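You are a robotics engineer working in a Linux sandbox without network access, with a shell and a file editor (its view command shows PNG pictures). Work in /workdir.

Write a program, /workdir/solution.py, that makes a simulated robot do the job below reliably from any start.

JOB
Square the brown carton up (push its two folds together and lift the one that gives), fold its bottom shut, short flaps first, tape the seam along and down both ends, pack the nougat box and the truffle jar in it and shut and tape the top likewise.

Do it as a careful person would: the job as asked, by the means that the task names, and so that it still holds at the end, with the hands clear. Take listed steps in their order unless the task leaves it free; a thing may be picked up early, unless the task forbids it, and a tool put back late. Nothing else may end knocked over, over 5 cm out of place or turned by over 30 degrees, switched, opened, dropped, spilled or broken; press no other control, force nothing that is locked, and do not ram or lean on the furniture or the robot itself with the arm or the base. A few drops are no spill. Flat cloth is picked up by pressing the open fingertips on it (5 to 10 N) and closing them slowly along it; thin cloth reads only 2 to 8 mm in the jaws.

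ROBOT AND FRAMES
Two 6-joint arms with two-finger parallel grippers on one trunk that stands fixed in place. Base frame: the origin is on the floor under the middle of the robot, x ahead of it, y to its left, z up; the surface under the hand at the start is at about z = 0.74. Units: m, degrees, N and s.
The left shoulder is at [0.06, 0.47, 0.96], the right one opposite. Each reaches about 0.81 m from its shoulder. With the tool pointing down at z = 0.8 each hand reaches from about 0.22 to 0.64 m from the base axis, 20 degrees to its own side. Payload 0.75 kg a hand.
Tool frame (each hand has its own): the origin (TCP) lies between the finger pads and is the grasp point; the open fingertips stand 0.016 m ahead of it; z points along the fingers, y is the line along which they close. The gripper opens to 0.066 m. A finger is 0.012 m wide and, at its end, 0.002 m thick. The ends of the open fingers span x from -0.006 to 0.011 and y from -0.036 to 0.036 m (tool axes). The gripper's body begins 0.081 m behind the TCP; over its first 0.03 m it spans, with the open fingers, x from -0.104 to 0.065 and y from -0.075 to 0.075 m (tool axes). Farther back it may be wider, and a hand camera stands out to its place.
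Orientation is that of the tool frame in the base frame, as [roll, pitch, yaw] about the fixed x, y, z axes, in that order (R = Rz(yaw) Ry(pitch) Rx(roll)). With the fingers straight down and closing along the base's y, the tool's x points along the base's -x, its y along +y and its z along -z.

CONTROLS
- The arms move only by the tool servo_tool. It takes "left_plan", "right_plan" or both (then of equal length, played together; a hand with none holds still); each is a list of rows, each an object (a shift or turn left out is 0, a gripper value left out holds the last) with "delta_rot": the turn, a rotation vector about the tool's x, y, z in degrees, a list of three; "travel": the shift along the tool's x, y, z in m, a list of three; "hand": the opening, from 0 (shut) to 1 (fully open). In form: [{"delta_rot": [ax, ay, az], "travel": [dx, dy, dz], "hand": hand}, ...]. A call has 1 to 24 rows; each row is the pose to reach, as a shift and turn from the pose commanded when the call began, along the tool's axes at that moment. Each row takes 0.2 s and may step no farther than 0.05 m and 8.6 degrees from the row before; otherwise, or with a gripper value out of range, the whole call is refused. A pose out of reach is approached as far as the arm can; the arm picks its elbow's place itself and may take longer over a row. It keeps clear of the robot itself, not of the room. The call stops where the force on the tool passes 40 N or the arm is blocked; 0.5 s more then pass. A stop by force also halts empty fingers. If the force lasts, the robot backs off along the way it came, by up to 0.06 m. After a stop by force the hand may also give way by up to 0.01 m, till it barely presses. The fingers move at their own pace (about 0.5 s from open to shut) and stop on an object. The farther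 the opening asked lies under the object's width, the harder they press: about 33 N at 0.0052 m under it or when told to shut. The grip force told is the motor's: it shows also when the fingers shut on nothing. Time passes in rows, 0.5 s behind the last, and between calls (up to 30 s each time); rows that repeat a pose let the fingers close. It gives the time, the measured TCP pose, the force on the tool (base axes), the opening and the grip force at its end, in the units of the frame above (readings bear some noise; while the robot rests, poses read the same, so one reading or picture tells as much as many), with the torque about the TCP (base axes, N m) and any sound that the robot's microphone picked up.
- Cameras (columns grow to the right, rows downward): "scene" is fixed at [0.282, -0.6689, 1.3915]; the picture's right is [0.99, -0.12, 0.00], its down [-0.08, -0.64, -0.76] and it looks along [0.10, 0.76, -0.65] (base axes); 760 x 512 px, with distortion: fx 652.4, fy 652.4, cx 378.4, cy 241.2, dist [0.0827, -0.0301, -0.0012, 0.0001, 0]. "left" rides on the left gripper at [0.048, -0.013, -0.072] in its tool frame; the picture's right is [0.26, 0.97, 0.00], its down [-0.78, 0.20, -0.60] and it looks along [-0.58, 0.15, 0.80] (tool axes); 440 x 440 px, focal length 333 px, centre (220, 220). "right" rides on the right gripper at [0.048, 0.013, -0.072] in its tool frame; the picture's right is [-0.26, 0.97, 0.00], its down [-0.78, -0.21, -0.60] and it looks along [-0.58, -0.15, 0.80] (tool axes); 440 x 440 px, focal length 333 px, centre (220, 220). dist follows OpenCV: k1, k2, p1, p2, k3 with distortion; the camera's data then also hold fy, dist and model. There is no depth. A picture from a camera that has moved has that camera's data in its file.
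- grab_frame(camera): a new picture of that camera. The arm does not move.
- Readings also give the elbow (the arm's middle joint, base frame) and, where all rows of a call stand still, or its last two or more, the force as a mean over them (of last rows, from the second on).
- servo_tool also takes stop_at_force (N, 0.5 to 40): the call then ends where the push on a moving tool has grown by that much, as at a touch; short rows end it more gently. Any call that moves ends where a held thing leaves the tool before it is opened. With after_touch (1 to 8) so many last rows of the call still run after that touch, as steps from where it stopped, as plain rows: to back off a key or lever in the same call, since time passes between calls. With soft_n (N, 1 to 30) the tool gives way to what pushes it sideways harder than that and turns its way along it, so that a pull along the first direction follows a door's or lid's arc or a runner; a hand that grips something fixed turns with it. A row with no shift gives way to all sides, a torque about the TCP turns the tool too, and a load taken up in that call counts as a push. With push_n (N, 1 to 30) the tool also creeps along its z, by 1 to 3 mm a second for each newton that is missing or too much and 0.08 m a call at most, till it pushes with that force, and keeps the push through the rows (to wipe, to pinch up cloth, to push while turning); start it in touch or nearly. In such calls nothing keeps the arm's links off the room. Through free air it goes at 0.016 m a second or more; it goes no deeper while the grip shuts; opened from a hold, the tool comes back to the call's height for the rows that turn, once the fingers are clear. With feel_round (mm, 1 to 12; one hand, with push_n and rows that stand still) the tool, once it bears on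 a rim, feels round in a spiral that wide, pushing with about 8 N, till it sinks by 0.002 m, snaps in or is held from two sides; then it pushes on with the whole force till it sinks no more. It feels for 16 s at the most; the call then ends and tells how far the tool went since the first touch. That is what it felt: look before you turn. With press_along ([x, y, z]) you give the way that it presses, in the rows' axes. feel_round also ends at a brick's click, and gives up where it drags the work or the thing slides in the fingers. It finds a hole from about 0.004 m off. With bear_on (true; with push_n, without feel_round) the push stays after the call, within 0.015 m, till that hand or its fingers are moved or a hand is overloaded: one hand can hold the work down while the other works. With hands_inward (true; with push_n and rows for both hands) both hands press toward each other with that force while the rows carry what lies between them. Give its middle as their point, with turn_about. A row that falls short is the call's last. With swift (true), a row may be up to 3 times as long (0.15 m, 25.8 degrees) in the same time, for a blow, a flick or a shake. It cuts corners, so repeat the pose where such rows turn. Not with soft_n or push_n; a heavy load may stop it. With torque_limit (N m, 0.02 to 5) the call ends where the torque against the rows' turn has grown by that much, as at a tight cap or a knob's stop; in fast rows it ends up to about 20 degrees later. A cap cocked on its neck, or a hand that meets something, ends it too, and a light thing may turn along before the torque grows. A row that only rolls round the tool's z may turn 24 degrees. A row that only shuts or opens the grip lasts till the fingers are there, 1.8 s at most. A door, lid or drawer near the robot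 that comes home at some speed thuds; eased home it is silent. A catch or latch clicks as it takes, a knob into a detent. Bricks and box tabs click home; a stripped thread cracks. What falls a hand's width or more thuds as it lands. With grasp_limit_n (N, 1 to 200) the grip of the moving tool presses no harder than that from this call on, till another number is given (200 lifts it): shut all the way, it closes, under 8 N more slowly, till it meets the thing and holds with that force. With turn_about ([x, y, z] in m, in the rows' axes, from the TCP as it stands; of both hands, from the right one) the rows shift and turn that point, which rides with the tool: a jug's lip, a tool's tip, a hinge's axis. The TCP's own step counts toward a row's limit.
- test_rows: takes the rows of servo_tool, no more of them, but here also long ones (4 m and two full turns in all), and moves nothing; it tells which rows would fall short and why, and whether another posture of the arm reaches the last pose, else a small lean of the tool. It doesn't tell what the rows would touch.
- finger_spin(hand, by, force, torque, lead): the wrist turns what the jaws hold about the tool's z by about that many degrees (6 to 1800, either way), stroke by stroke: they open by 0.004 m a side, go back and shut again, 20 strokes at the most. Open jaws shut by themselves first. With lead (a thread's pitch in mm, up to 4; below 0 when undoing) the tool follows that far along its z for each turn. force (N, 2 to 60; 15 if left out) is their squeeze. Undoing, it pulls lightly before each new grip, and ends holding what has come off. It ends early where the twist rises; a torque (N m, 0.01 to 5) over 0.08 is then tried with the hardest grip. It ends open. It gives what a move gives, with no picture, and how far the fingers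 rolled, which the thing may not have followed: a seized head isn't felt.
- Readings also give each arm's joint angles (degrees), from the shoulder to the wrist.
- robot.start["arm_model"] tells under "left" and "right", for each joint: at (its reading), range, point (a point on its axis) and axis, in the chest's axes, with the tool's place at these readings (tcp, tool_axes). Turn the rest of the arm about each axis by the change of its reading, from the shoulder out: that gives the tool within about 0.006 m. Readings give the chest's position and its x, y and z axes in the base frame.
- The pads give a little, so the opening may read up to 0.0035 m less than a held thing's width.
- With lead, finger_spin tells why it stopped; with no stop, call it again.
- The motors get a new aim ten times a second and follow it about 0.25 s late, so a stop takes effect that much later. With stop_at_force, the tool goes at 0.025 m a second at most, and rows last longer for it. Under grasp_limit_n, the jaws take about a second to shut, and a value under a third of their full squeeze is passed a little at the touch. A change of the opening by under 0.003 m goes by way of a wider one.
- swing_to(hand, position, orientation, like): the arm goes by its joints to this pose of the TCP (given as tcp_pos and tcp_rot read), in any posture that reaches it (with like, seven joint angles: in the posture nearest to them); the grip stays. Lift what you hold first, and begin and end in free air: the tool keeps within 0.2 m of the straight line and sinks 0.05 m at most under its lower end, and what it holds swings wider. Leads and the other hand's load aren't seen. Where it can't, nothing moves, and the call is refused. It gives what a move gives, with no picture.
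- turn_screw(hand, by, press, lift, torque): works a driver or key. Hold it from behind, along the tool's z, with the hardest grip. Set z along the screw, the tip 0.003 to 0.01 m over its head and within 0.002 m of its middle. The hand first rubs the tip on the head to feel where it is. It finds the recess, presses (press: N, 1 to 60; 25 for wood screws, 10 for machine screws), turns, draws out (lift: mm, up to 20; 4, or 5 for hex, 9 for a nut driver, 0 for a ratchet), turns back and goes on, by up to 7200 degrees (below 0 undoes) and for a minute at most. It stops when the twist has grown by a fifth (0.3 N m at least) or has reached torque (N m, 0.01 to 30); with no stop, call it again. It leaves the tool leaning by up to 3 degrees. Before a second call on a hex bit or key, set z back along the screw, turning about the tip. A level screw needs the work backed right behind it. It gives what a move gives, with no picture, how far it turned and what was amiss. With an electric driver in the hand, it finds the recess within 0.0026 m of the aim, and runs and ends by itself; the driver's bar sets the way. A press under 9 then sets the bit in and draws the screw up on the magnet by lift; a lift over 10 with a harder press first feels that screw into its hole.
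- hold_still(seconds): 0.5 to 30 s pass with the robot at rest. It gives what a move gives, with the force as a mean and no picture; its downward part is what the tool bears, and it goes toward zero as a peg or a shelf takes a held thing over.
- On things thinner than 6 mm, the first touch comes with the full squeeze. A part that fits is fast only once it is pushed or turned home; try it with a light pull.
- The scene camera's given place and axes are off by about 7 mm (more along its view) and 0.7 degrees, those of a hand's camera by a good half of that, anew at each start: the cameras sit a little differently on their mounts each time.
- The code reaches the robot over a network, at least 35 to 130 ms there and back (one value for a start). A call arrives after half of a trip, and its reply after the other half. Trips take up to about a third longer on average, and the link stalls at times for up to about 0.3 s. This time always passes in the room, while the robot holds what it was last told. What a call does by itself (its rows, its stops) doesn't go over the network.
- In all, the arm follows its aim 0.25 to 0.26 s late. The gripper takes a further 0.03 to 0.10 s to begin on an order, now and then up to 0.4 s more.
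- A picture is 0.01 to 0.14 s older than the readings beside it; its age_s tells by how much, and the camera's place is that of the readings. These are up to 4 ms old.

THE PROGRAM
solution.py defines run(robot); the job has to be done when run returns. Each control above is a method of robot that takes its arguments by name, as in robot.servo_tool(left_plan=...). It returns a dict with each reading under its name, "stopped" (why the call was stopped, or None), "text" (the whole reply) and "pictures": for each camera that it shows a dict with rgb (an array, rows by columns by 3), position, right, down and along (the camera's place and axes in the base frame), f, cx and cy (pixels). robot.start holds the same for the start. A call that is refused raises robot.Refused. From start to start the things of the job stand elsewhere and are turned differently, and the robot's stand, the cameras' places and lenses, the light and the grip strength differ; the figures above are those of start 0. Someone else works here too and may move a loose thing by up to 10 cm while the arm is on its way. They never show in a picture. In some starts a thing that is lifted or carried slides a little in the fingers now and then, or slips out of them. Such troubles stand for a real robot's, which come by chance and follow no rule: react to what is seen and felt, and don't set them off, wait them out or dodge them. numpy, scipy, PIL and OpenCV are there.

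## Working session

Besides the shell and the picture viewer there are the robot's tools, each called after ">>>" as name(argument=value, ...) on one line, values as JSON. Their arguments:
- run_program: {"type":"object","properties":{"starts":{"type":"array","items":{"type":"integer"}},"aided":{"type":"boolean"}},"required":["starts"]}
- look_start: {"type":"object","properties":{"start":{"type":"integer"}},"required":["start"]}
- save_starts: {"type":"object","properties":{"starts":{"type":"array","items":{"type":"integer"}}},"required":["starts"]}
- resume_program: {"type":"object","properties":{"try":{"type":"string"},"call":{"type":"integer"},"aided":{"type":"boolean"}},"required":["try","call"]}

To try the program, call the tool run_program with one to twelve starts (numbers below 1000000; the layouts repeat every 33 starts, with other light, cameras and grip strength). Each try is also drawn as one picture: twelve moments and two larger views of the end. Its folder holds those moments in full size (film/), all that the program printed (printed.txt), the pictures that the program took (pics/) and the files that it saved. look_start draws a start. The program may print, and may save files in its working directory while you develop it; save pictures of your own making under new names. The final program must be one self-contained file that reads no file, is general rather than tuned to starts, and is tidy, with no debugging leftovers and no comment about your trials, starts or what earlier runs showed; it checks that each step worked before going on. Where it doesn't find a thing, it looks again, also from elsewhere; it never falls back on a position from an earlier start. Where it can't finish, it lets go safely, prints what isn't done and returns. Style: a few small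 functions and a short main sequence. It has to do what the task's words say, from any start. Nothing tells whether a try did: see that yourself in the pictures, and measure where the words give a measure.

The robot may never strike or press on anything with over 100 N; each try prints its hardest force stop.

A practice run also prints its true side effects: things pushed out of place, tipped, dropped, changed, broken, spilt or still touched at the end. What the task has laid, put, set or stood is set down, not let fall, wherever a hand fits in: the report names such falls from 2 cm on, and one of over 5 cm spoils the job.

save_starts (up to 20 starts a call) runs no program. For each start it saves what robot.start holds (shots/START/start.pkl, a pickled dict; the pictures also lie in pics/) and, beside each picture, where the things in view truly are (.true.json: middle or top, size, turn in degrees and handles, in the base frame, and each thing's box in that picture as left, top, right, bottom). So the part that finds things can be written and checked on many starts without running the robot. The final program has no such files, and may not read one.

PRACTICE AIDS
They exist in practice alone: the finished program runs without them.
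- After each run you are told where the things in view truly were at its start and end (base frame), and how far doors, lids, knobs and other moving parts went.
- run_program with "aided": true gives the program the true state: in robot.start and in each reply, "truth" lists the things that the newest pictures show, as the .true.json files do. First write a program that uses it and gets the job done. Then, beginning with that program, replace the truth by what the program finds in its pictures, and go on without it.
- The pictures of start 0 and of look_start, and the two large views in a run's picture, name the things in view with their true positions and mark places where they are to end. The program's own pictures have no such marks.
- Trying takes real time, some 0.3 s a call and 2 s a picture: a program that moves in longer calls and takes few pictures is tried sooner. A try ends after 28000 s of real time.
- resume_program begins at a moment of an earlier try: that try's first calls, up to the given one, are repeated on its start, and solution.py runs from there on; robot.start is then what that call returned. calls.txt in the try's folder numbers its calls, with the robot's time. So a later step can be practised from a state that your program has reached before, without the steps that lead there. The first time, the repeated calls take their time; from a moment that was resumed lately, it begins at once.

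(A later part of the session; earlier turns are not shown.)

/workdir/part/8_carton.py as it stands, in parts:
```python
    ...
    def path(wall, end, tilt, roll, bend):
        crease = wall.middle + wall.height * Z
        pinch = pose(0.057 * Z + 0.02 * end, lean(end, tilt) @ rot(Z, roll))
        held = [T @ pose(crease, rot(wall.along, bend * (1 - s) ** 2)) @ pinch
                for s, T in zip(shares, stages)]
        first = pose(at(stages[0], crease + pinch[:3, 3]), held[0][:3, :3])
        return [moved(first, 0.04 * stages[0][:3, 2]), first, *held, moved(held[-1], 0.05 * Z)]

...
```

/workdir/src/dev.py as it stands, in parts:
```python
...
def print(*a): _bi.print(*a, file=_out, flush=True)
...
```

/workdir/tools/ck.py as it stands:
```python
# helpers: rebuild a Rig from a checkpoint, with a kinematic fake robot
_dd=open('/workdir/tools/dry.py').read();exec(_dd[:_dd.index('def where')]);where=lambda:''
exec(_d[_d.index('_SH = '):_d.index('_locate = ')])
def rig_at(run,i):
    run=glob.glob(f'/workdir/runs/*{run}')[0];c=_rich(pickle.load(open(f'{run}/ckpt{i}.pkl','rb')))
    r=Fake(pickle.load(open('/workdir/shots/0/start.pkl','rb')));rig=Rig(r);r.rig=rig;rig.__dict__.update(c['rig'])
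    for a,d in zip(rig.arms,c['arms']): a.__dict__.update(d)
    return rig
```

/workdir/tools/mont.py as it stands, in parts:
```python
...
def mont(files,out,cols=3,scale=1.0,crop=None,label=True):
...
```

```bash
cd /workdir; cat tools/pic.py; cat tools/mont.py; cat tools/warm.py; ls runs/070_start112/pics | grep png | tr '\n' ' '
```

```text
# usage: pic.py cols scale [c=l,t,r,b] RUN:n,n,n ...   pictures by call number (nearest at or after n)
exec(open('/workdir/tools/lib.py').read())
A=sys.argv[3:];crop=None
if A[0].startswith('c='): crop=[int(x) for x in A.pop(0)[2:].split(',')]
ims=[]
for a in A:
    r,ns=a.split(':');L=load(r)
    for n in ns.split(','):
        e=next(e for e in L if e['n']>=int(n) and 'file' in e);im=cv2.imread(e['file'])
        if crop and e['cam']=='scene': im=im[crop[1]:crop[3],crop[0]:crop[2]].copy()
        cv2.putText(im,f"{r[-10:]} #{e['n']}",(3,12),0,0.4,(0,255,255),1);ims.append(im)
mont(ims,'/workdir/view/a.jpg',int(sys.argv[1]),float(sys.argv[2]))
import sys,cv2,numpy as np
def mont(files,out,cols=3,scale=1.0,crop=None,label=True):
    ims=[]
    for f in files:
        im=cv2.imread(f) if isinstance(f,str) else f
        if crop: im=im[crop[1]:crop[3],crop[0]:crop[2]]
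        im=cv2.resize(im,None,fx=scale,fy=scale,interpolation=cv2.INTER_AREA if scale<1 else cv2.INTER_CUBIC)
        if label and isinstance(f,str): cv2.putText(im,f[-34:],(3,12),0,0.4,(0,255,255),1)
        ims.append(im)
    h=max(i.shape[0] for i in ims);w=max(i.shape[1] for i in ims)
    rows=(len(ims)+cols-1)//cols
    M=np.zeros((h*rows,w*cols,3),np.uint8)
    for k,i in enumerate(ims): M[k//cols*h:k//cols*h+i.shape[0],k%cols*w:k%cols*w+i.shape[1]]=i
    cv2.imwrite(out,M)
if __name__=='__main__':
    out,cols,scale=sys.argv[1],int(sys.argv[2]),float(sys.argv[3])
    fs=sys.argv[4:];crop=None
    if fs[0].startswith('c='): crop=[int(x) for x in fs[0][2:].split(',')];fs=fs[1:]
    mont(fs,out,cols,scale,crop)
exec(open('/workdir/tools/ck.py').read())
def wm(view,points,across):
    rgb = cv2.blur(view.rgb, (5, 5)) + 4
    pixels = view.pixels(points + np.outer([-0.01, 0.01, -0.045, 0.045], across)[:, None])
    return cv2.remap(np.log(rgb[..., 0] / rgb[..., 2]), np.float32(pixels), None, cv2.INTER_LINEAR)
class R: arms=('left','right')
for run in sys.argv[1:]:
    L=load(run);o=run
    for e in L:
        if e['kind']=='grab_frame' and len(e['stack'])>2 and [s for s in e['stack'] if not s.startswith(('look','<list'))][-1].startswith('check_tape'):
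            st=e['things']['carton'];ends=hinges(R,st,1);ac=on_table(st)[:3,1];v=view_of(L,e)
            seam=np.linspace(*[h.middle+.005*Z for h in ends.values()],14)[1:-1];w=wm(v,seam,ac);d=w[:2].min(0)-w[2:].max(0)
            w2=wm(v,ends[e['cam']].middle-np.outer([.008,.016,.024],Z),ac);d2=w2[:2].min(0)-w2[2:].max(0)
            if os.environ.get('V'): print(e['n'],_i(st[:2],1000),_i(st[2:]),carton_text(e['truth']));print((w*100).round().astype(int))
            o+=f" | {np.median(d)*100:.0f} {d2.min()*100:.0f}"
    print(o)
000_left.png 000_right.png 000_scene.png 009_left.png 013_left.png 016_left.png 020_left.png 024_left.png 028_left.png 035_left.png 039_left.png 044_left.png 048_left.png 052_left.png 056_left.png 059_left.png 066_right.png 070_right.png 074_right.png 077_right.png 081_right.png 086_right.png 089_right.png 093_right.png 096_right.png 100_right.png 103_right.png 107_right.png 111_right.png 119_left.png 120_right.png 125_left.png 126_right.png 130_left.png 131_right.png 136_left.png 137_right.png 142_right.png 147_right.png 159_right.png 163_right.png 169_right.png 181_right.png 185_left.png 191_left.png 203_left.png 209_left.png 210_right.png 215_left.png 216_right.png 226_left.png 227_right.png 233_left.png 234_right.png 238_left.png 239_right.png 260_left.png 261_right.png 267_left.png 268_right.png 271_right.png 283_left.png 284_right.png 289_left.png 290_right.png 295_left.png 296_right.png 316_left.png 317_right.png 322_left.png 323_right.png 327_left.png 338_left.png 339_right.png 345_left.png 346_right.png 350_left.png 351_right.png 370_left.png 371_right.png 377_left.png 378_right.png 382_right.png 386_right.png 391_right.png 397_left.png 407_left.png 427_right.png 437_left.png 438_right.png 452_left.png 453_right.png 457_right.png 462_right.png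 468_right.png 473_left.png 483_left.png 502_right.png 513_left.png 514_right.png 528_left.png 529_right.png 533_right.png 538_right.png 543_right.png 548_left.png 559_left.png 579_right.png 589_left.png 590_right.png 604_left.png 605_right.png 609_right.png 614_right.png 619_right.png 624_left.png 634_left.png 653_right.png 664_left.png 665_right.png 
```

View /workdir/runs/070_start112/film.png

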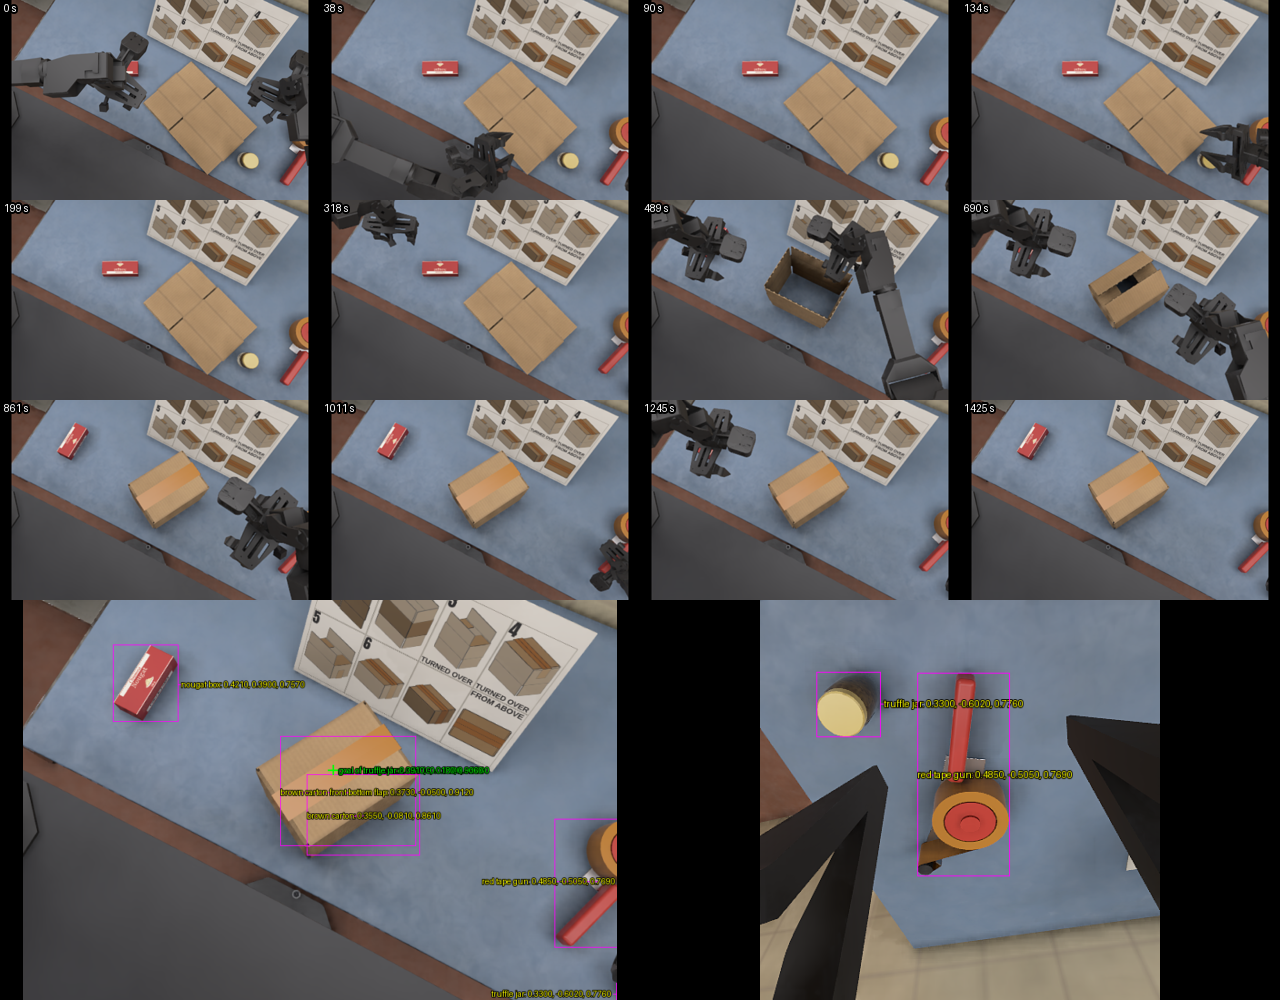

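```bash
cd /workdir; P=runs/070_start112/pics; python3 tools/mont.py view/a.jpg 4 0.9 $P/370_left.png $P/371_right.png $P/377_left.png $P/378_right.png $P/437_left.png $P/438_right.png $P/452_left.png $P/453_right.png; cat part/6_seeing.py
```

```text
# ---------------------------------------------------------------- finding and calibrating

def viewpoints(rig, arm, target, nearest=0.3):
    """Varied tool poses, in reach and in free air, from which the hand's camera sees a point."""
    farthest = 0.44 if rig.site is None else 0.6
    for R in Rotation.random(20000, rig.dice).as_matrix():
        T = arm.facing(target, R, nearest * rig.dice.uniform(1, 1.4))
        steep = (T @ arm.mount)[2, 2] < -0.62 and T[2, 3] > TABLE + 0.19
        in_reach = steep and 0.2 < T[0, 3] < farthest and arm.ease([T]) > 12
        if in_reach and rig.room(arm, [T]).min() > 0.06:
            yield T


def with_best_flaps(views, state):
    """The carton's state with each upper flap at the angle that suits the pictures best."""
    for i in range(UPPER, len(state)):
        trials = [state] + [np.r_[state[:i], angle, state[i + 1:]] for angle in range(-90, 91, 15)]
        state = max(trials, key=lambda trial: agreement(views, carton_parts(trial))
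                    - 0.004 * (trial[i] != state[i]))
    return state


def find(rig, shape, arms):
    """Where a thing is, seen from where these hands are or, failing that, from elsewhere."""
    guess = rig.things[shape]
    for stray in (0, 0.05, 0.1, 0.1, 0.15, None):
        views = rig.look(arms)
        state, score = locate(views, shape, guess, rig.parts(but=shape) * (shape != CARTON))
        if shape == CARTON and state[ROLL] == 0:
            state, score = locate(views, shape, with_best_flaps(views, state))
        if score > 0.8:
            rig.things[shape] = state
            return state
        for arm in arms if stray is not None else ():
            target = middle_of(shape.parts(guess)) + rot(Z, rig.dice.uniform(0, 360)) @ X * stray
            rig.travel(arm, next(viewpoints(rig, arm, target), arm.home))
    raise Trouble(f"the {shape.name} is not to be seen as it should be")


def watch(rig, shape, arms):
    """Find a thing from above and from each hand's own side."""
    target = middle_of(shape.parts(rig.things[shape]))
    for arm in arms:
        poses = [arm.facing(target, lean(unit([-back, arm.side, 0]), tilt), 0.39)
                 for tilt, back in product((15, 25, 5), (0.2, 1, 5))]
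        free = (T for T in poses if arm.ease([T]) > 5 and rig.room(arm, [T]).min() > 0.04)
        rig.travel(arm, next(free, arm.home))
    rig.grip(arms, OPEN)
    return find(rig, shape, arms)


def recheck(rig, shape, arms, play=0.012):
    """A last look before the hands close in, since someone may have moved the thing."""
    before, goal = on_table(rig.things[shape]), arms[0].goal
    now = on_table(find(rig, shape, arms))
    if any(apart(before, now) > [play, 12]) or arms[0].goal is not goal:
        raise Trouble(f"the {shape.name} is no longer where it was")


def glance(rig, arms, play=0.012):
    """The same for the opened carton, which fills much of the picture from near by."""
    views, before = rig.look(arms), rig.things[CARTON]
    now = fit(views, CARTON._replace(spread=(0.03, 0.03, 10, *[0] * 7)), before)
    shifted = any(apart(on_table(before), on_table(now)) > [play, 6])
    if shifted or agreement(views, carton_parts(now)) < 0.6:
        raise Trouble("the carton is no longer where it was")


def fingertips(views):
    """The pixels of the open fingers' near corners: the tips of what is dark in every view."""
    dark = np.uint8(np.mean([view.colours == DARK for view in views], axis=0) > 0.7)
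    fingers = sorted(patches(dark)[:2], key=lambda patch: patch[:, 0].mean())
    return np.array([patch[np.argmax(patch @ [inward, -1])]
                     for patch, inward in zip(fingers, (0.5, -0.5))])


def adjust(rig, views, states):
    """Fit both arms' joint offsets and camera mounts so that all views show the same carton."""
    matches = [match(view, flat_parts(state), 3) for view, state in zip(views, states)]
    tips = {arm: fingertips([view for view in views if view.arm is arm]) for arm in rig.arms}
    corners = np.array([[0.008, -0.0342, 0.016], [0.008, 0.0342, 0.016]])

    def residuals(x):
        rig.things[FLAT] = np.r_[states[0][:3] + x[:3] * FLAT.spread[:3], 0, 0, 0]
        for arm, own in zip(rig.arms, x[3:].reshape(2, 12)):
            arm.offsets = own[:6] * [2, 1, 1, 4, 3, 5]
            arm.mount = MOUNTS[arm.name] @ pose(0.004 * own[6:9], rot(own[9:], 0.3))
        parts, errors = flat_parts(rig.things[FLAT]), []
        for view, matched in zip(views, matches):
            view.place()
            errors += [misfit(view, parts, matched),
                       (view.pixels(at(view.tool, corners)) - tips[view.arm]).ravel() / 2]
        return np.concatenate(errors)

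    residuals(solve(residuals, np.zeros(27), 1.5, 7))


def calibrate(rig):
    """Picture the flat carton from many sides and learn each arm's errors; gives the views."""
    loose = FLAT._replace(spread=(0.03, 0.03, 10, 5, 5, 0.02))
    views, states, state = [], [], np.array([0.4, 0, -90, 0, 0, 0])
    for arm in rig.arms:
        rig.travel(arm, arm.facing(on_table(state)[:3, 3], lean(arm.side * Y, 0), 0.42))
        state = locate(rig.look([arm]), loose, state * [1, 1, 1, 0, 0, 0])[0]
        poses = list(islice(viewpoints(rig, arm, on_table(state)[:3, 3]), 12))
        while poses:
            poses.sort(key=lambda T: -np.abs(arm.joints(T) - arm.joints(arm.goal)).max())
            rig.travel(arm, poses.pop())
            view, = rig.look([arm])
            seen, score = locate([view], loose, state * [1, 1, 1, 0, 0, 0])
            if score > 0.9:
                views, states, state = views + [view], states + [seen], seen
        rig.travel(arm, arm.home)
        if sum(view.arm is arm for view in views) < 8:
            raise Trouble("the flat carton is not to be seen")
    adjust(rig, views, states)
    rig.relax()
    if min(agreement([view], flat_parts(rig.things[FLAT])) for view in views) < 0.92:
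        raise Trouble("the views of the flat carton disagree")
    return views


def slot_contrast(views, state):
    """The usual contrast where the dark slots between the flat carton's upper flaps should be."""
    across = at(on_table(state, 0.01), np.linspace([[-0.036, -0.09, 0], [-0.036, 0.09, 0]],
                                                   [[-0.024, -0.09, 0], [-0.024, 0.09, 0]], 13))
    lines = [cv2.remap(view.rgb, np.float32(view.pixels(across)), None, cv2.INTER_LINEAR)
             for view in views]
    return np.median(np.ptp(lines, axis=1))


def is_table(rig, points):
    """Which of these points the first pictures show to be bare table."""
    return sum(view.colour(view.pixels(points)) == BLUE for view in rig.overview) > 0


def survey(rig):
    """Calibrate, find the four things and choose the place to work at."""
    rig.things = {}
    for arm in rig.arms:
        rig.travel(arm, arm.home)
    rig.overview = calibrate(rig)
    flat = rig.things[FLAT]
    flat[2] += max((0, 180), key=lambda turn: slot_contrast(rig.overview, flat[:3] + turn * Z))
    for x, y in ((0.36, 0.25), (0.52, 0.3), (0.5, 0.55), (0.38, 0.55)):
        for arm in rig.arms:
            target = np.array([x, arm.side * y, TABLE]) + rig.dice.uniform(-0.02, 0.02, 3)
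            rig.travel(arm, arm.facing(target, lean(-X, 0), 0.42))
        rig.overview += rig.look(rig.arms)
    for shape in (GUN, NOUGAT, JAR):
        nowhere = np.zeros(len(shape.spread))
        rig.things[shape], score = locate(rig.overview, shape, nowhere, rig.parts())
        if score < 0.7:
            raise Trouble(f"the {shape.name} is not to be seen")
    choose_site(rig)


def choose_site(rig):
    """Work as near as the table's front edge allows, and keep off what stands at its back."""
    depths = np.arange(0.15, 0.8, 0.005)
    lines = [np.linspace([x, -0.15, TABLE], [x, 0.15, TABLE], 7) for x in depths]
    free = [all(is_table(rig, line) | (distances(line, rig.parts()) < 0.02)) for line in lines]
    bounds = np.r_[0, depths[~np.array(free)], 1]
    beyond = np.searchsorted(bounds, rig.things[FLAT][0])
    front, back = bounds[beyond - 1:beyond + 1]
    rig.site = np.array([max(front + 0.09, np.clip(back - 0.19, 0.36, 0.38)), -0.02])
    leaning = pose([back, 0, TABLE], rot(Y, 30))
    rig.furniture.append(block(leaning, 0.15 * (X + Z), [0.15, 0.3, 0.17]))
```

View /workdir/view/a.jpg

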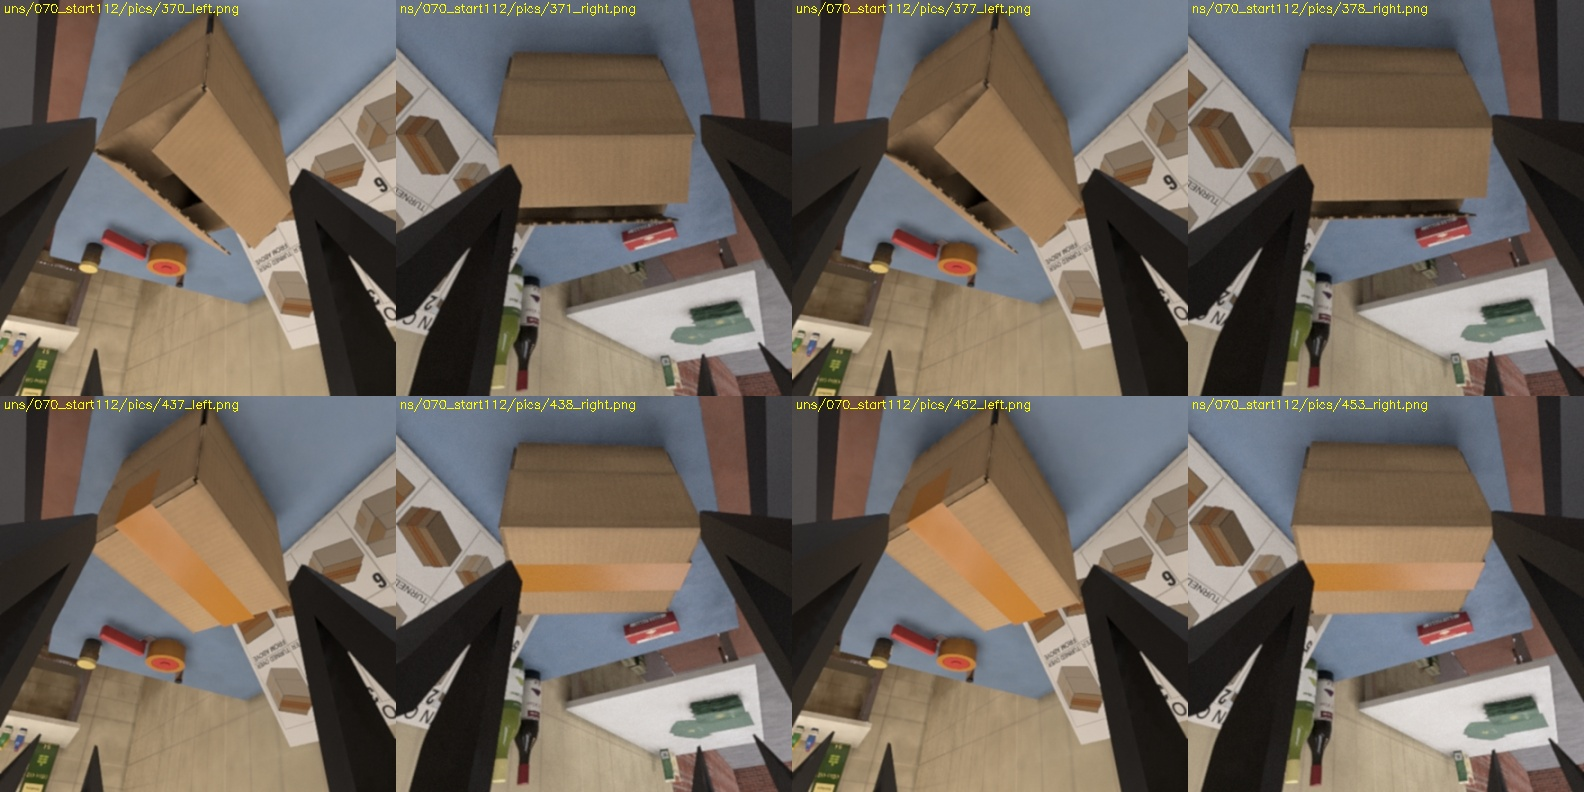

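```bash
cd /workdir; cat part/8_carton.py
```

```text
# ---------------------------------------------------------------- squaring the carton up

def at_edge(arm, state, across, tilt, forward=0):
    """The shut fingertips against a fold of the flat carton or, across, against its flaps.

    Gives the tool's pose and the direction away from the carton.
    """
    out = on_table(state)[:3, int(across)]
    out = out * arm.side * np.sign(out[1])
    along = arm.side * np.cross(Z, out)
    edge = on_table(state)[:3, 3] + (0.1225 if across else 0.171) * out
    R = rot(Y, forward) @ rot(along, arm.side * tilt) @ lean(along, 0)
    return placing(FINGERTIP, edge, R), out


def flank(rig, edges):
    """Set the fingertips down beside two edges; gives how high each hand feels the table to be."""
    beside = {arm: moved(T, 0.015 * out) for arm, (T, out) in edges.items()}
    for arm, T in beside.items():
        rig.travel(arm, moved(T, 0.06 * Z))
    recheck(rig, FLAT, rig.arms, 0.007)
    rig.grip(rig.arms, 0)
    rig.move({arm: [moved(T, 0.008 * Z), (T, -5 * Z)] for arm, T in beside.items()}, 0.04)
    return {arm: at(arm.tool(), FINGERTIP)[2] - TABLE for arm in rig.arms}


def slide_flat(rig, stages):
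    """Slide the flat carton between both hands through these states."""
    across, edges, slides, exits = abs(sin(stages[:, 2].mean())) < 0.7, {}, {}, {}
    for arm in rig.arms:
        options = [[at_edge(arm, stage, across, *angles) for stage in stages]
                   for angles in product((10, 20, 30, 0), (0, -12, 20, 35))]
        edges[arm] = rig.choose((arm, [T for T, _ in way], way) for way in options)[2]
    felt = flank(rig, {arm: way[0] for arm, way in edges.items()})
    for arm, way in edges.items():
        raised = (felt[arm] + 0.002) * Z
        slides[arm] = [moved(arm.goal, raised)] + [(moved(T, raised), -4 * out) for T, out in way]
        last, out = moved(way[-1][0], raised), way[-1][1]
        exits[arm] = [last] + [moved(last, 0.015 * out + rise * Z) for rise in (0.002, 0.08)]
    rig.move(slides, 0.05)
    rig.things[FLAT] = stages[-1]
    rig.move(exits)


def line_up(rig):
    """Bring the flat carton to the work place, its giving fold to the right."""
    for _ in range(6):
        state = watch(rig, FLAT, rig.arms)
        miss = np.r_[rig.site - state[:2], np.clip(wrap(-90 - state[2]), -50, 50), 0, 0, 0]
        if np.linalg.norm(miss[:2]) < 0.025 and abs(miss[2]) < 5:
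            return
        slide_flat(rig, np.linspace(state, state + miss, 9))
    raise Trouble("the flat carton does not come to the work place")


def fold_ways(rig, felt, wall, floor, force):
    """Waypoints at the two folds, with the right wall and the lower one raised by these angles."""
    tilt = np.interp(wall + floor, [18, 70, 100, 130], [30, 48, 48, 65])
    (left, out), (right, _) = [at_edge(arm, rig.things[FLAT], False, tilt) for arm in rig.arms]
    slide = -0.3 * WIDTH * max(0, cos(18) - cos(wall)) * out
    left = moved(left, slide + LENGTH * ((cos(floor) - 1) * out + sin(floor) * Z))
    right = moved(right, slide + WIDTH * ((1 - cos(wall)) * out + sin(wall) * Z))
    push = force * unit(right[:3, 3] - left[:3, 3])
    return {rig.left: (moved(left, (felt[rig.left] + 0.0018) * Z), push),
            rig.right: (moved(right, (felt[rig.right] + 0.0076) * Z), -push)}


def check_carton(rig, state):
    """See that the carton has come to this state; if not, go by what was known before."""
    known = dict(rig.things)
    rig.things.pop(FLAT, None)
    rig.things[CARTON] = state
    try:
        if abs(watch(rig, CARTON, rig.arms)[CORNER] - 90) > 25:
            raise Trouble("the carton is not square")
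    except Trouble:
        rig.things = known
        raise


def square(rig):
    """Push the folds together, lift the one that gives, and bend past square so that it stays."""
    line_up(rig)
    edges = {arm: at_edge(arm, rig.things[FLAT], False, 30) for arm in rig.arms}
    ways, out = partial(fold_ways, rig, flank(rig, edges)), edges[rig.left][1]
    rig.move({arm: [moved(T, 0.01 * arm.side * out)] for arm, (T, _) in ways(0, 0, 0).items()})
    rig.sweep(ways, (0, 0, 0), (0, 0, 12), (20, 0, 12), (40, 0, 5), speed=0.04)
    wanted = apart(rig.left.goal, rig.right.goal)[0]
    if abs(apart(rig.left.tool(), rig.right.tool())[0] - wanted) > 0.011:
        rig.sweep(ways, (40, 0, 5), (0, 0, 8), (0, 0, 0))
        raise Trouble("the fold does not give")
    rig.sweep(ways, (40, 0, 5), (100, 0, 3), speed=0.04)
    rig.sweep(ways, (100, 0, 3), (93, 10, 2), (90, 48, 2))
    rig.wait(8)
    rig.sweep(ways, (90, 48, 2), (90, 30, 1), (92, 0, 0))
    rig.move({arm: [moved(arm.goal, 0.04 * arm.side * out + 0.004 * Z)] for arm in rig.arms}, 0.03)
    rig.move({arm: [moved(arm.goal, 0.04 * arm.side * out + 0.08 * Z)] for arm in rig.arms})
    check_carton(rig, np.r_[rig.things[FLAT][:3] + 0.02 * out, 90, 88, np.zeros(5)])


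def lead(rig, heading_to):
    """Pinch a long flap and by it stand the carton upright on the work place."""
    state = watch(rig, CARTON, rig.arms)
    goal = np.r_[rig.site, state[2] + wrap(heading_to - state[2], 180), 0, state[CORNER:]]
    shares = np.linspace(0, 1, 13)
    stages = [moved(carton_pose(state + s * (goal - state)), 0.008 * sin(180 * s) * Z)
              for s in shares]

    def path(wall, end, tilt, roll, bend):
        crease = wall.middle + wall.height * Z
        pinch = pose(0.057 * Z + 0.02 * end, lean(end, tilt) @ rot(Z, roll))
        held = [T @ pose(crease, rot(wall.along, bend * (1 - s) ** 2)) @ pinch
                for s, T in zip(shares, stages)]
        first = pose(at(stages[0], crease + pinch[:3, 3]), held[0][:3, :3])
        return [moved(first, 0.04 * stages[0][:3, 2]), first, *held, moved(held[-1], 0.05 * Z)]

    arm, way = rig.choose(product(rig.arms, [path(*option) for option in product(
        walls(state[CORNER])[::2], (X, -X), (0, 20, 35), (0, 180), (0, state[ROLL] / 4))]))
    rig.travel(arm, moved(way[0], 0.06 * sin(state[ROLL]) * Z))
    glance(rig, [arm], 0.03)
    rig.grip([arm], 0.04)
    rig.move({arm: way[:3]}, 0.06)
    rig.grip([arm], 0)
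    rig.move({arm: way[3:-1]}, 0.08)
    rig.grip([arm], 0.04)
    rig.move({arm: way[-1:]})
    check_carton(rig, goal)
    if any(apart(on_table(rig.things[CARTON]), on_table(goal)) > [0.025, 10]):
        raise Trouble("the carton did not follow the hand")


def stand_up(rig):
    lead(rig, -90)


def turn_for_taping(rig):
    """Turn the seam so that the right arm can take the tape gun along all of it."""
    lead(rig, np.interp(rig.site[0], [0.36, 0.42], [-26, -32]))


def true_up(rig, state):
    """Hang a skewed carton from its short flaps, bend it the other way and set it down square."""
    goal = np.r_[rig.site, state[2] + wrap(-90 - state[2], 180), 0, 90, state[LOWER:]]

    def ways(share, rise, past):
        stage = state + share * (goal - state)
        T = moved(carton_pose(stage), (0.057 + rise) * Z)
        pair = walls(stage[CORNER] + past * np.sign(90 - state[CORNER]))[1::2]
        return {arm: T @ pose(wall.middle + wall.height * Z, lean(arm.side * wall.along, 0))
                for arm, wall in zip(rig.arms, pair[::1 if sin(goal[2]) > 0 else -1])}

    come_to(rig, {arm: (T, 0 * Z) for arm, T in ways(0, 0, 0).items()})
    rig.grip(rig.arms, 0)
    rig.sweep(ways, (0, 0, 0), (0, 0.008, 0), (1, 0.008, 0), (1, 0.008, 42))
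    rig.wait(6)
    rig.sweep(ways, (1, 0.008, 42), (1, 0.008, 0), (1, 0, 0))
    rig.grip(rig.arms, 0.04)
    rig.sweep(ways, (1, 0, 0), (1, 0.06, 0))
    check_carton(rig, goal)


def turn_over(rig):
    """Hold the carton between both hands by its long walls and turn it upside down."""
    state = watch(rig, CARTON, rig.arms)

    def ways(share, rise, off, force):
        place = state[:2] + share * (rig.site - state[:2])
        turn = np.interp(share, [0, 0.3, 0.7, 1], [state[2], -15, -15, -25])
        T = moved(carton_pose(np.r_[place, turn, state[ROLL:]], -180 * share), rise * Z)
        result = {}
        for arm in rig.arms:
            out = arm.side * Y
            R = rot(out, -20) @ axes(-out, Z) @ rot(Y, -25 * T[2, 2])
            result[arm] = (T @ placing(FINGERTIP, (WIDTH / 2 + BOARD + off) * out, R),
                           T[:3, :3] @ out * -force)
        return result

    for arm, (T, _) in ways(0, 0.06, 0.04, 0).items():
        rig.travel(arm, T)
    glance(rig, rig.arms)
    rig.grip(rig.arms, 0.046)
    rig.sweep(ways, (0, 0.06, 0.04, 0), (0, 0, 0.02, 0), (0, 0, 0, 0), (0, 0, 0, 6),
              (0, 0.015, 0, 6))
    rig.sweep(ways, *[(share, 0.015, 0, 6) for share in np.linspace(0, 1, 4)], speed=0.1)
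    rig.sweep(ways, (1, 0.015, 0, 6), (1, 0, 0, 6), (1, 0, 0, 0), (1, 0, 0.03, 0),
              (1, 0.06, 0.05, 0))
    check_carton(rig, np.r_[rig.site, -25, 0, 90, 90, np.zeros(4)])


# ---------------------------------------------------------------- flaps

# A flap's place in the carton's state, the middle of its crease and its wall's outward normal.
Hinge = namedtuple("Hinge", "index middle out")


def hinges(rig, state, first):
    """For each hand one of the long flaps (first is 0) or of the short ones (first is 1)."""
    T = carton_pose(state)
    pair = [Hinge(UPPER + i, at(T, middle @ out * out + height * Z), T[:3, :3] @ out)
            for i, (middle, _, out, _, height) in enumerate(walls(state[CORNER]))][first::2]
    return dict(zip(rig.arms, sorted(pair, key=lambda hinge: -hinge.out[1])))


def flap_ways(flaps, turns, angle, radius, force, off=BOARD):
    """Waypoints with the fingertips on the flaps, so far from the crease and off their plane."""
    ways = {}
    for arm, hinge in flaps.items():
        normal = cos(angle) * hinge.out + sin(angle) * Z
        spot = hinge.middle + radius * (cos(angle) * Z - sin(angle) * hinge.out) + off * normal
        edge = -0.006 * np.clip(3 * np.sign(off) * normal @ turns[arm][:, 0], -1, 1)
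        ways[arm] = placing(FINGERTIP + edge * X, spot, turns[arm]), -force * normal
    return ways


def come_to(rig, ways):
    """Bring the hands down onto these waypoints from above."""
    for arm, (T, _) in ways.items():
        rig.travel(arm, moved(T, 0.03 * Z - 0.03 * T[:3, 2]))
    glance(rig, list(ways))
    rig.move({arm: [way] for arm, way in ways.items()})


def check_flaps(rig, flaps, least, most):
    rig.move({arm: [moved(arm.goal, 0.04 * Z - 0.04 * arm.goal[:3, 2])] for arm in rig.arms})
    state = watch(rig, CARTON, rig.arms)
    if not all(least < state[hinge.index] < most for hinge in flaps.values()):
        raise Trouble("a flap does not stay where it was folded")


def fold_short_flaps(rig):
    """Fold them in and well past shut, so that they spring back to about level."""
    if abs(watch(rig, CARTON, rig.arms)[CORNER] - 90) > 6 and not rig.things[CARTON][LOWER]:
        true_up(rig, rig.things[CARTON])
    state = rig.things[CARTON]
    flaps = hinges(rig, state, 1)
    turns = {arm: lean(hinge.out, 32) for arm, hinge in flaps.items()}
    far = flaps[rig.right].out
    if far[0] > 0.5:  # too far to lean outward: reach in from the side with shut fingers
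        turns[rig.right] = lean(np.cross(far, Z), 30) @ rot(X, -10)
        rig.grip([rig.right], 0)
    ways = partial(flap_ways, flaps, turns)
    come_to(rig, ways(0, 0.055, 0, 0.025))
    rig.sweep(ways, (0, 0.055, 0, 0.025), (0, 0.052, 0, BOARD))
    rig.sweep(ways, (0, 0.052, 0), (20, 0.052, 2), (50, 0.052, 3), (85, 0.052, 3), (115, 0.052, 3),
              (40, 0.052, 0), (50, 0.028, 0), (100, 0.028, 4), (138, 0.028, 7))
    rig.wait(6)
    rig.sweep(ways, (138, 0.028, 7), (100, 0.028, 2), (70, 0.028, 0))
    state[UPPER + 1::2] = 83
    check_flaps(rig, flaps, 55, 120)


def fold_long_flaps(rig):
    """Fold them shut and crease them; they spring back about half way."""
    state = watch(rig, CARTON, rig.arms)
    flaps = hinges(rig, state, 0)
    ways = partial(flap_ways, flaps, {arm: lean(hinge.out, 60) for arm, hinge in flaps.items()})
    start = state[UPPER::2].min() - 20
    under = ways(start, 0.055, 0)
    come_to(rig, {arm: (moved(T, 0.035 * flaps[arm].out), 0 * Z) for arm, (T, _) in under.items()})
    rig.move({arm: [way] for arm, way in under.items()})
    angles = [start] + [angle for angle in range(0, 91, 15) if angle > start]
    rig.sweep(ways, *[(angle, 0.055, np.clip(angle / 10, 0, 4)) for angle in angles])
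    rig.wait(4)
    rig.sweep(ways, (90, 0.055, 4), (70, 0.055, 0), (30, 0.055, 0))
    state[UPPER::2] = 48
    check_flaps(rig, flaps, 33, 100)


def spread_flaps(rig):
    """Bend the long flaps outward to let the hands in."""
    state = watch(rig, CARTON, rig.arms)
    flaps = hinges(rig, state, 0)
    turns = {arm: lean(hinge.out, 35) @ rot(Z, 180 * (arm is rig.left))
             for arm, hinge in flaps.items()}
    ways = partial(flap_ways, flaps, turns)
    come_to(rig, ways(0, 0.095, 0, -0.028))
    rig.sweep(ways, (0, 0.095, 0, -0.028), (0, 0.058, 0, -0.028), (-30, 0.055, -2, -BOARD),
              (-110, 0.055, -4, -BOARD))
    rig.wait(4)
    rig.sweep(ways, (-110, 0.055, -4, -BOARD), (-90, 0.055, 0, -BOARD), (-30, 0.055, 0, -BOARD))
    state[UPPER::2] = -62
    check_flaps(rig, flaps, -100, -45)
```

```bash
cd /workdir; cat part/3_vision.py part/4_shapes.py
```

```text
# ---------------------------------------------------------------- vision

BLUE, GREY, WALL, CARD, FLOOR, TAPE, YELLOW, RED, GREEN, DARK, GLOSSY = range(11)
TINTS = [(BLUE, 0, 0), (GREY, 0.14, 0.17), (WALL, 0.19, 0.27), (CARD, 0.3, 0.39),
         (CARD, 0.35, 0.47), (FLOOR, 0.45, 0.29), (TAPE, 0.48, 0.62), (TAPE, 0.47, 0.9),
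         (YELLOW, 0.2, 0.54), (YELLOW, 0.15, 0.42), (RED, 0.75, 0.17), (RED, 1.1, 0.25),
         (GREEN, 0.05, 0.8)]  # log(red / green) and log(green / blue), taken from the table's
ALIKE = np.eye(11, dtype=bool)  # for each colour, the classes in which it may show
ALIKE[CARD, TAPE] = ALIKE[GLOSSY, [TAPE, CARD, FLOOR]] = True

# A block or a round post: its frame maps the cube from -1 to 1 onto it.
Part = namedtuple("Part", "frame colour round", defaults=[False])
# The model of a thing: its parts as a function of its state (x, y, heading and more), how far
# each number of the state may vary, and the turn after which the thing looks the same.
Shape = namedtuple("Shape", "name parts spread period")


def table_colour(pictures):
    """The logarithm of the table's colour: the bluest large area that these pictures show."""
    logs = np.log(np.concatenate([cv2.blur(rgb, (4, 4))[::4, ::4] for rgb in pictures]) + 4.0)
    logs = logs[logs.mean(2) > np.percentile(logs.mean(2), 75) - 0.55]
    warmth = logs[:, 0] - logs[:, 2]
    return np.median(logs[warmth < np.percentile(warmth, 10) + 0.15], axis=0)


def colours_of(rgb, table):
    logs = np.log(cv2.GaussianBlur(rgb, (0, 0), 0.8) + 4.0) - table
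    tints = np.array(TINTS)
    gaps = np.linalg.norm(-np.diff(logs)[:, :, None] - tints[:, 1:], axis=3)
    colours = tints[gaps.argmin(2), 0].astype(np.uint8)
    dim = np.where(np.isin(colours, (GREY, WALL)), -0.3, -1.0)
    colours[logs.max(2) < dim] = DARK
    for u, v in map(np.transpose, patches(~np.isin(colours, (BLUE, DARK)))):
        if np.mean(colours[v, u] == RED) > 0.45 and np.mean(colours[v, u] == TAPE) < 0.03:
            colours[v, u] = RED  # the print on a red thing counts as red
    return colours


class View:
    """A hand camera's picture, with the colour class of each pixel."""

    def __init__(self, arm, picture):
        self.arm, self.motors = arm, arm.joints(arm.read)
        self.rgb = np.float32(picture["rgb"])
        self.colours = colours_of(self.rgb, arm.table_colour)
        self.focal, self.centre = picture["f"], np.array([picture["cx"], picture["cy"]]) - 0.5
        self.place()

    def place(self):
        """Work out, by the arm's present calibration, where the picture was taken."""
        self.tool = self.arm.chain(self.motors + self.arm.offsets)[0]
        self.camera = self.tool @ self.arm.mount

    def pixels(self, points):
        local = (points - self.camera[:3, 3]) @ self.camera[:3, :3]
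        return self.focal * local[..., :2] / np.maximum(local[..., 2:], 0.01) + self.centre

    def rays(self, pixels):
        return (pixels - self.centre) / self.focal @ self.camera[:3, :2].T + self.camera[:3, 2]

    def on_level(self, pixels, height):
        rays, eye = self.rays(pixels), self.camera[:3, 3]
        return eye + rays * (height - eye[2]) / np.minimum(rays[..., 2:], -0.01)

    def colour(self, pixels):
        u, v = np.moveaxis(np.rint(pixels).astype(int) + 1, -1, 0)
        framed = np.pad(self.colours, 1, constant_values=DARK)
        return framed[v.clip(0, len(framed) - 1), u.clip(0, len(framed.T) - 1)]

    def cast(self, parts, pixels):
        """Depth and colour of the nearest part behind each pixel; colour -1 where there is none."""
        depth, colour = np.full(len(pixels), np.inf), np.full(len(pixels), -1)
        for part in parts:
            inverse = np.linalg.inv(part.frame)
            eye, ray = at(inverse, self.camera[:3, 3]), self.rays(pixels) @ inverse[:3, :3].T + 1e-9
            near, far = np.sort([(-1 - eye) / ray, (1 - eye) / ray], axis=0)
            near, far = near.max(1), far.min(1)
            if part.round:
                a, b = (ray[:, :2] ** 2).sum(1), ray[:, :2] @ eye[:2]
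                root = np.sqrt(np.maximum(b * b - a * (eye[:2] @ eye[:2] - 1), 0))
                near, far = np.maximum(near, (-b - root) / a), np.minimum(far, (root - b) / a)
            hit = (0 < near) & (near < far) & (near < depth)
            depth[hit], colour[hit] = near[hit], part.colour
        return depth, colour


def rim(part, eye):
    """Points on a part's edges and the edges' directions there, in its own frame."""
    steps = np.linspace(-0.9, 0.9, 10)
    if part.round:
        ring = np.array([[cos(a), sin(a), 0] for a in range(0, 360, 10)])
        eye = at(np.linalg.inv(part.frame), eye) * [1, 1, 0]
        graze = np.degrees(np.arccos(min(1, 1 / np.linalg.norm(eye))))
        pairs = [(p + end * Z, np.cross(Z, p)) for p in ring for end in (-1, 1)]
        pairs += [(rot(Z, a) @ unit(eye) + s * Z, Z) for a in (-graze, graze) for s in steps]
    else:
        pairs = [(np.roll([s, a, b], i), np.roll(X, i))
                 for i in range(3) if np.linalg.norm(part.frame[:3, i]) > 0.004
                 for s, a, b in product(steps, (-1, 1), (-1, 1))]
    return np.array(pairs).swapaxes(0, 1)


def outline(view, parts):
    """Where the model's colour should end in a view: part, point on it, pixel, outward normal."""
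    rims = [rim(part, view.camera[:3, 3]) for part in parts]
    index = np.repeat(np.arange(len(parts)), [len(r[0]) for r in rims])
    local, along = np.concatenate(rims, axis=1)
    points = on_parts(parts, index, local)
    pixels = view.pixels(points)
    normal = (view.pixels(on_parts(parts, index, local + 0.01 * along)) - pixels)[:, ::-1] * [1, -1]
    normal /= np.linalg.norm(normal, axis=1)[:, None] + 1e-9
    own = np.array([part.colour for part in parts])[index]
    same = [view.cast(parts, pixels + step * normal)[1] == own for step in (-4, -0.3, 0.3, 4)]
    normal[same[2]] *= -1
    depth = (points - view.camera[:3, 3]) @ view.camera[:3, 2]
    seen = (depth > 0.02) & (view.cast(parts, pixels)[0] > depth - 0.003)
    keep = seen & (same[0] == same[1]) & (same[1] != same[2]) & (same[2] == same[3])
    return index[keep], local[keep], pixels[keep], normal[keep]


def on_parts(parts, index, local):
    frames = np.array([part.frame for part in parts])[index]
    return np.einsum("nij,nj->ni", frames[:, :3, :3], local) + frames[:, :3, 3]


def match(view, parts, reach):
    """The outline, each pixel moved by up to reach onto the edge that the picture shows."""
    index, local, pixels, normal = outline(view, parts)
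    steps = np.arange(-reach - 4, reach + 5)
    colours = view.colour(pixels[:, None] + steps[:, None] * normal[:, None])
    inside = ALIKE[np.array([part.colour for part in parts])[index, None], colours]
    outside = ~inside & (colours != DARK)
    edges = inside[:, 1:-7] & inside[:, 2:-6] & inside[:, 3:-5] & ~inside[:, 4:-4]
    edges &= outside[:, 7:-1] & outside[:, 8:]
    nearest = np.where(edges, np.abs(steps[4:-4]), np.inf).argmin(1)
    keep = edges.any(1)
    pixels = pixels + (steps[4:-4][nearest, None] - 0.5) * normal
    index, local, pixels, normal = index[keep], local[keep], pixels[keep], normal[keep]
    if keep.any():
        line = np.float32(pixels[:, None] + np.linspace(-3, 3, 13)[:, None] * normal[:, None])
        rgb = cv2.remap(view.rgb, line[..., 0], line[..., 1], cv2.INTER_LINEAR)
        rgb -= rgb[:, -1:]
        share = (rgb * rgb[:, :1]).sum(2) / ((rgb[:, :1] ** 2).sum(2) + 1)
        pixels = pixels + (share.clip(0, 1).sum(1)[:, None] - 6.5) / 2 * normal
    return index, local, pixels, normal


def misfit(view, parts, matches):
    index, local, pixels, normal = matches
    return ((view.pixels(on_parts(parts, index, local)) - pixels) * normal).sum(1)


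def solve(residuals, x, noise, rounds):
    """Least squares that heeds outliers little; each unknown is expected within 1 of 0."""
    for _ in range(rounds):
        r = residuals(x)
        slopes = np.array([(residuals(x + 1e-3 * e) - r) / 1e-3 for e in np.eye(len(x))])
        weighted = slopes / (max(noise, 2 * np.median(np.abs(np.r_[r, 0]))) ** 2 + r ** 2)
        x = x - np.linalg.solve(weighted @ slopes.T + np.eye(len(x)), weighted @ r + x)
    return x


def fit(views, shape, guess, reaches=(24, 12, 6, 3)):
    """The state near a guess in which the shape's outline lies best on the pictures' edges."""
    spread = np.array(shape.spread, float)
    free = np.diag(spread)[spread > 0]
    change = np.zeros(len(free))
    for reach in reaches:
        matches = [match(view, shape.parts(guess + change @ free), reach) for view in views]

        def residuals(trial):
            parts = shape.parts(guess + trial @ free)
            return np.concatenate([misfit(v, parts, m) for v, m in zip(views, matches)])

        change = solve(residuals, change, reach / 4, 2)
    return guess + change @ free


def agreement(views, parts):
    """How well the parts' area and that of their colours overlap in the pictures, from 0 to 1."""
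    both = either = 0
    for view in views:
        grid = np.mgrid[1:len(view.colours.T):3, 1:len(view.colours):3].T
        shown = view.colour(grid)
        hues = [part.colour for part in parts if part.colour != DARK]
        model = np.isin(view.cast(parts, grid.reshape(-1, 2))[1].reshape(shown.shape), hues)
        near = cv2.dilate(np.uint8(model), np.ones((13, 13))) > 0
        alike = ALIKE[hues].any(0)[shown]
        both += (model & alike).sum()
        missed = model & ~alike & (shown != DARK)
        either += (near & alike).sum() + np.where(shown == BLUE, 1, 0.5)[missed].sum()
    return both / (either + 3)


def patches(mask):
    """The pixels of each of a mask's patches, the largest first."""
    mask = cv2.morphologyEx(np.uint8(mask), cv2.MORPH_OPEN, np.ones((3, 3)))
    _, labels, stats, _ = cv2.connectedComponentsWithStats(mask)
    areas = stats[1:, cv2.CC_STAT_AREA]
    return [np.argwhere(labels == i + 1)[:, ::-1] for i in np.argsort(-areas) if areas[i] > 200]


def locate(views, shape, guess, others=()):
    """A thing's state and its agreement; failing the guess, each patch of its colour is tried."""
    def score(state, views=views):
        parts = shape.parts(state)
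        x, y, z = middle_of(parts)
        vacant = np.all(distances([[x, y, z]], others) > 0.015)
        return vacant and 0.15 < x < 0.8 and abs(y) < 0.8 and agreement(views, parts)

    def onto(view, patch, turn):
        parts = shape.parts(np.r_[0, 0, guess[2] + turn, guess[3:]])
        middle = at(parts[0].frame, Z) if parts[0].round else middle_of(parts)
        spot = view.on_level(patch.mean(0), middle[2]) - middle
        trial = np.r_[spot[:2], guess[2] + turn, guess[3:]]
        return score(trial, [view]), list(trial)

    state = fit(views, shape, guess)
    if score(state) < 0.91:
        turns = range(-shape.period // 2, shape.period // 2, 10)
        colour = shape.parts(guess)[0].colour
        trials = sorted(max(onto(view, patch, turn) for turn in turns)
                        for view in views for patch in patches(view.colours == colour)[:3])
        rivals = [fit(views, shape, fit(views, shape, np.array(trial), (60, 40)))
                  for merit, trial in trials[-3:] if merit]
        state = max([state] + rivals, key=lambda trial: score(trial) + 0.03 * (trial is state))
    return state, score(state)


# ---------------------------------------------------------------- the things

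LENGTH, WIDTH, FLAP, BOARD = 0.2, 0.14, 0.071, 0.003
ROLL, CORNER, LOWER, UPPER = 3, 4, 5, 6  # places in the carton's state; four flaps from UPPER on
# middle, direction along it, outward normal, half length and half height, in the carton's frame
Wall = namedtuple("Wall", "middle along out length height")


def block(T, centre, half, colour=DARK, round=False):
    return Part(T @ pose(centre, np.diag(half)), colour, round)


def distances(points, parts):
    """How far each point is from the nearest of the parts."""
    nearest = np.inf
    for part in parts:
        local = np.abs(at(np.linalg.inv(part.frame), points))
        if part.round:
            local[:, 0], local[:, 1] = np.hypot(local[:, 0], local[:, 1]), 0
        beyond = np.maximum(local - 1, 0) * np.linalg.norm(part.frame[:3, :3], axis=0)
        nearest = np.minimum(nearest, np.linalg.norm(beyond, axis=1))
    return nearest


def middle_of(parts):
    return np.mean([part.frame[:3, 3] for part in parts], axis=0)


def on_table(state, height=0, R=np.eye(3)):
    return pose([state[0], state[1], TABLE + height], rot(Z, state[2]) @ R)


def walls(corner):
    """The four walls at this corner angle, a long one first. The carton's x is along its seam."""
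    across = WIDTH / 2 * rot(Z, corner) @ X
    posts = [a * LENGTH / 2 * X + b * across for a, b in ((-1, -1), (1, -1), (1, 1), (-1, 1))]
    result = []
    for a, b, height in zip(posts, posts[1:] + posts[:1], (0.0505, 0.047) * 2):
        along = unit(b - a)
        out = along[[1, 0, 2]] * [1, -1, 0]
        result.append(Wall((a + b + BOARD * out) / 2, along, out, (b - a) @ along / 2, height))
    return result


def panels(T, corner, lower=0, upper=(0, 0, 0, 0)):
    """The carton's walls and flaps. A flap's angle is 0 when straight and 90 when shut."""
    parts = []
    for wall, fold in zip(walls(corner), upper):
        W = T @ pose(wall.middle, np.column_stack([wall.along, -wall.out, Z]))
        parts.append(block(W, 0, [wall.length, BOARD / 2, wall.height], CARD))
        for end, angle in ((1, fold), (-1, lower)):
            hinge = W @ pose(end * wall.height * Z, rot(X, -end * angle))
            half = [wall.length - BOARD, BOARD / 2, FLAP / 2]
            parts.append(block(hinge, end * FLAP / 2 * Z, half, CARD))
    return parts


def flat_parts(state):
    """The state ends with a tilt and a rise that take up an uncalibrated camera's error."""
    return panels(on_table(state, 0.006 + state[5], rot([*state[3:5], 0]) @ rot(X, 90)), 2.4)


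def carton_pose(state, pitch=0):
    """The carton's middle and axes as it rests on the table."""
    R = rot(Y, pitch) @ rot(X, state[ROLL])
    heights = [part.frame[2] for part in
               panels(pose(0, R), state[CORNER], state[LOWER], state[UPPER:].clip(0))]
    return on_table(state, max(np.abs(row[:3]).sum() - row[3] for row in heights), R)


def carton_parts(state):
    return panels(carton_pose(state), state[CORNER], state[LOWER], state[UPPER:])


def nougat_parts(state):
    """The state ends with the height of what it stands on."""
    return [block(on_table(state, state[3]), 0.017 * Z, [0.065, 0.025, 0.017], RED)]


def jar_parts(state):
    """The state ends with the height of what it stands on."""
    T = on_table(state, state[3])
    return [block(T, 0.066 * Z, [0.0235, 0.0235, 0.006], YELLOW, True),
            block(T, 0.027 * Z, [0.026, 0.026, 0.027], DARK, True)]


def gun_parts(T, tape=GLOSSY):
    """Hub, roll, handle, roller and the tape to it. The origin is in the roller; x is forward."""
    return [block(T, [-0.104, 0.06, 0], [0.038, 0.038, 0.025], RED, True),
            block(T, [-0.104, 0.06, 0], [0.055, 0.055, 0.024], tape, True),
            block(T, [-0.2285, 0.034, 0], [0.066, 0.0105, 0.0135], RED),
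            block(T, 0, [0.012, 0.012, 0.024], tape, True),
            block(T @ pose([-0.0335, 0.0415, 0], rot(Z, -63.5)), 0, [0.048, 0.0005, 0.024], tape)]


FLAT = Shape("flat carton", flat_parts, (0.03, 0.03, 10, 0, 0, 0), 180)
CARTON = Shape("carton", carton_parts, (0.03, 0.03, 10, 0, 4, 0, 8, 8, 8, 8), 180)
NOUGAT = Shape("nougat box", nougat_parts, (0.03, 0.03, 10, 0), 180)
JAR = Shape("truffle jar", jar_parts, (0.03, 0.03, 0, 0), 20)
GUN = Shape("tape gun", lambda state: gun_parts(on_table(state, 0.029)), (0.03, 0.03, 10), 360)
```

```bash
cd /workdir; cat > tools/proof.py <<'EOF'
# usage: proof.py RUN...   one row per run: end views of both tapes, the packed carton, the last film frame
import sys,glob,os,re,cv2,numpy as np
sys.path.insert(0,'/workdir/tools')
from mont import mont
ims=[]
for run in sys.argv[1:]:
    fs=sorted(glob.glob(f'/workdir/runs/{run}/pics/*.png'),key=lambda f:int(os.path.basename(f).split('_')[0]))
    ns=[int(os.path.basename(f).split('_')[0]) for f in fs]
    quads=[i for i in range(3,len(fs)-5) if ns[i+3]-ns[i]==3]
    print(run,[ns[i] for i in quads],ns[-1])
    pick=[]
    for i in (quads[0],quads[-1]): pick+=[fs[i+4],fs[i+5]]
    for f in pick:
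        im=cv2.imread(f);cv2.putText(im,run[-8:]+' '+os.path.basename(f),(3,18),0,0.6,(0,255,255),2);ims.append(im)
mont(ims,'/workdir/view/a.jpg',8,0.5)
EOF
python3 tools/proof.py $(cd runs; ls -d 070_* | grep -v 112)
```

```text
070_start100 [] 795Traceback (most recent call last):
  File "/workdir/tools/proof.py", line 12, in <module>
    for i in (quads[0],quads[-1]): pick+=[fs[i+4],fs[i+5]]
              ~~~~~^^^
IndexError: list index out of range
```

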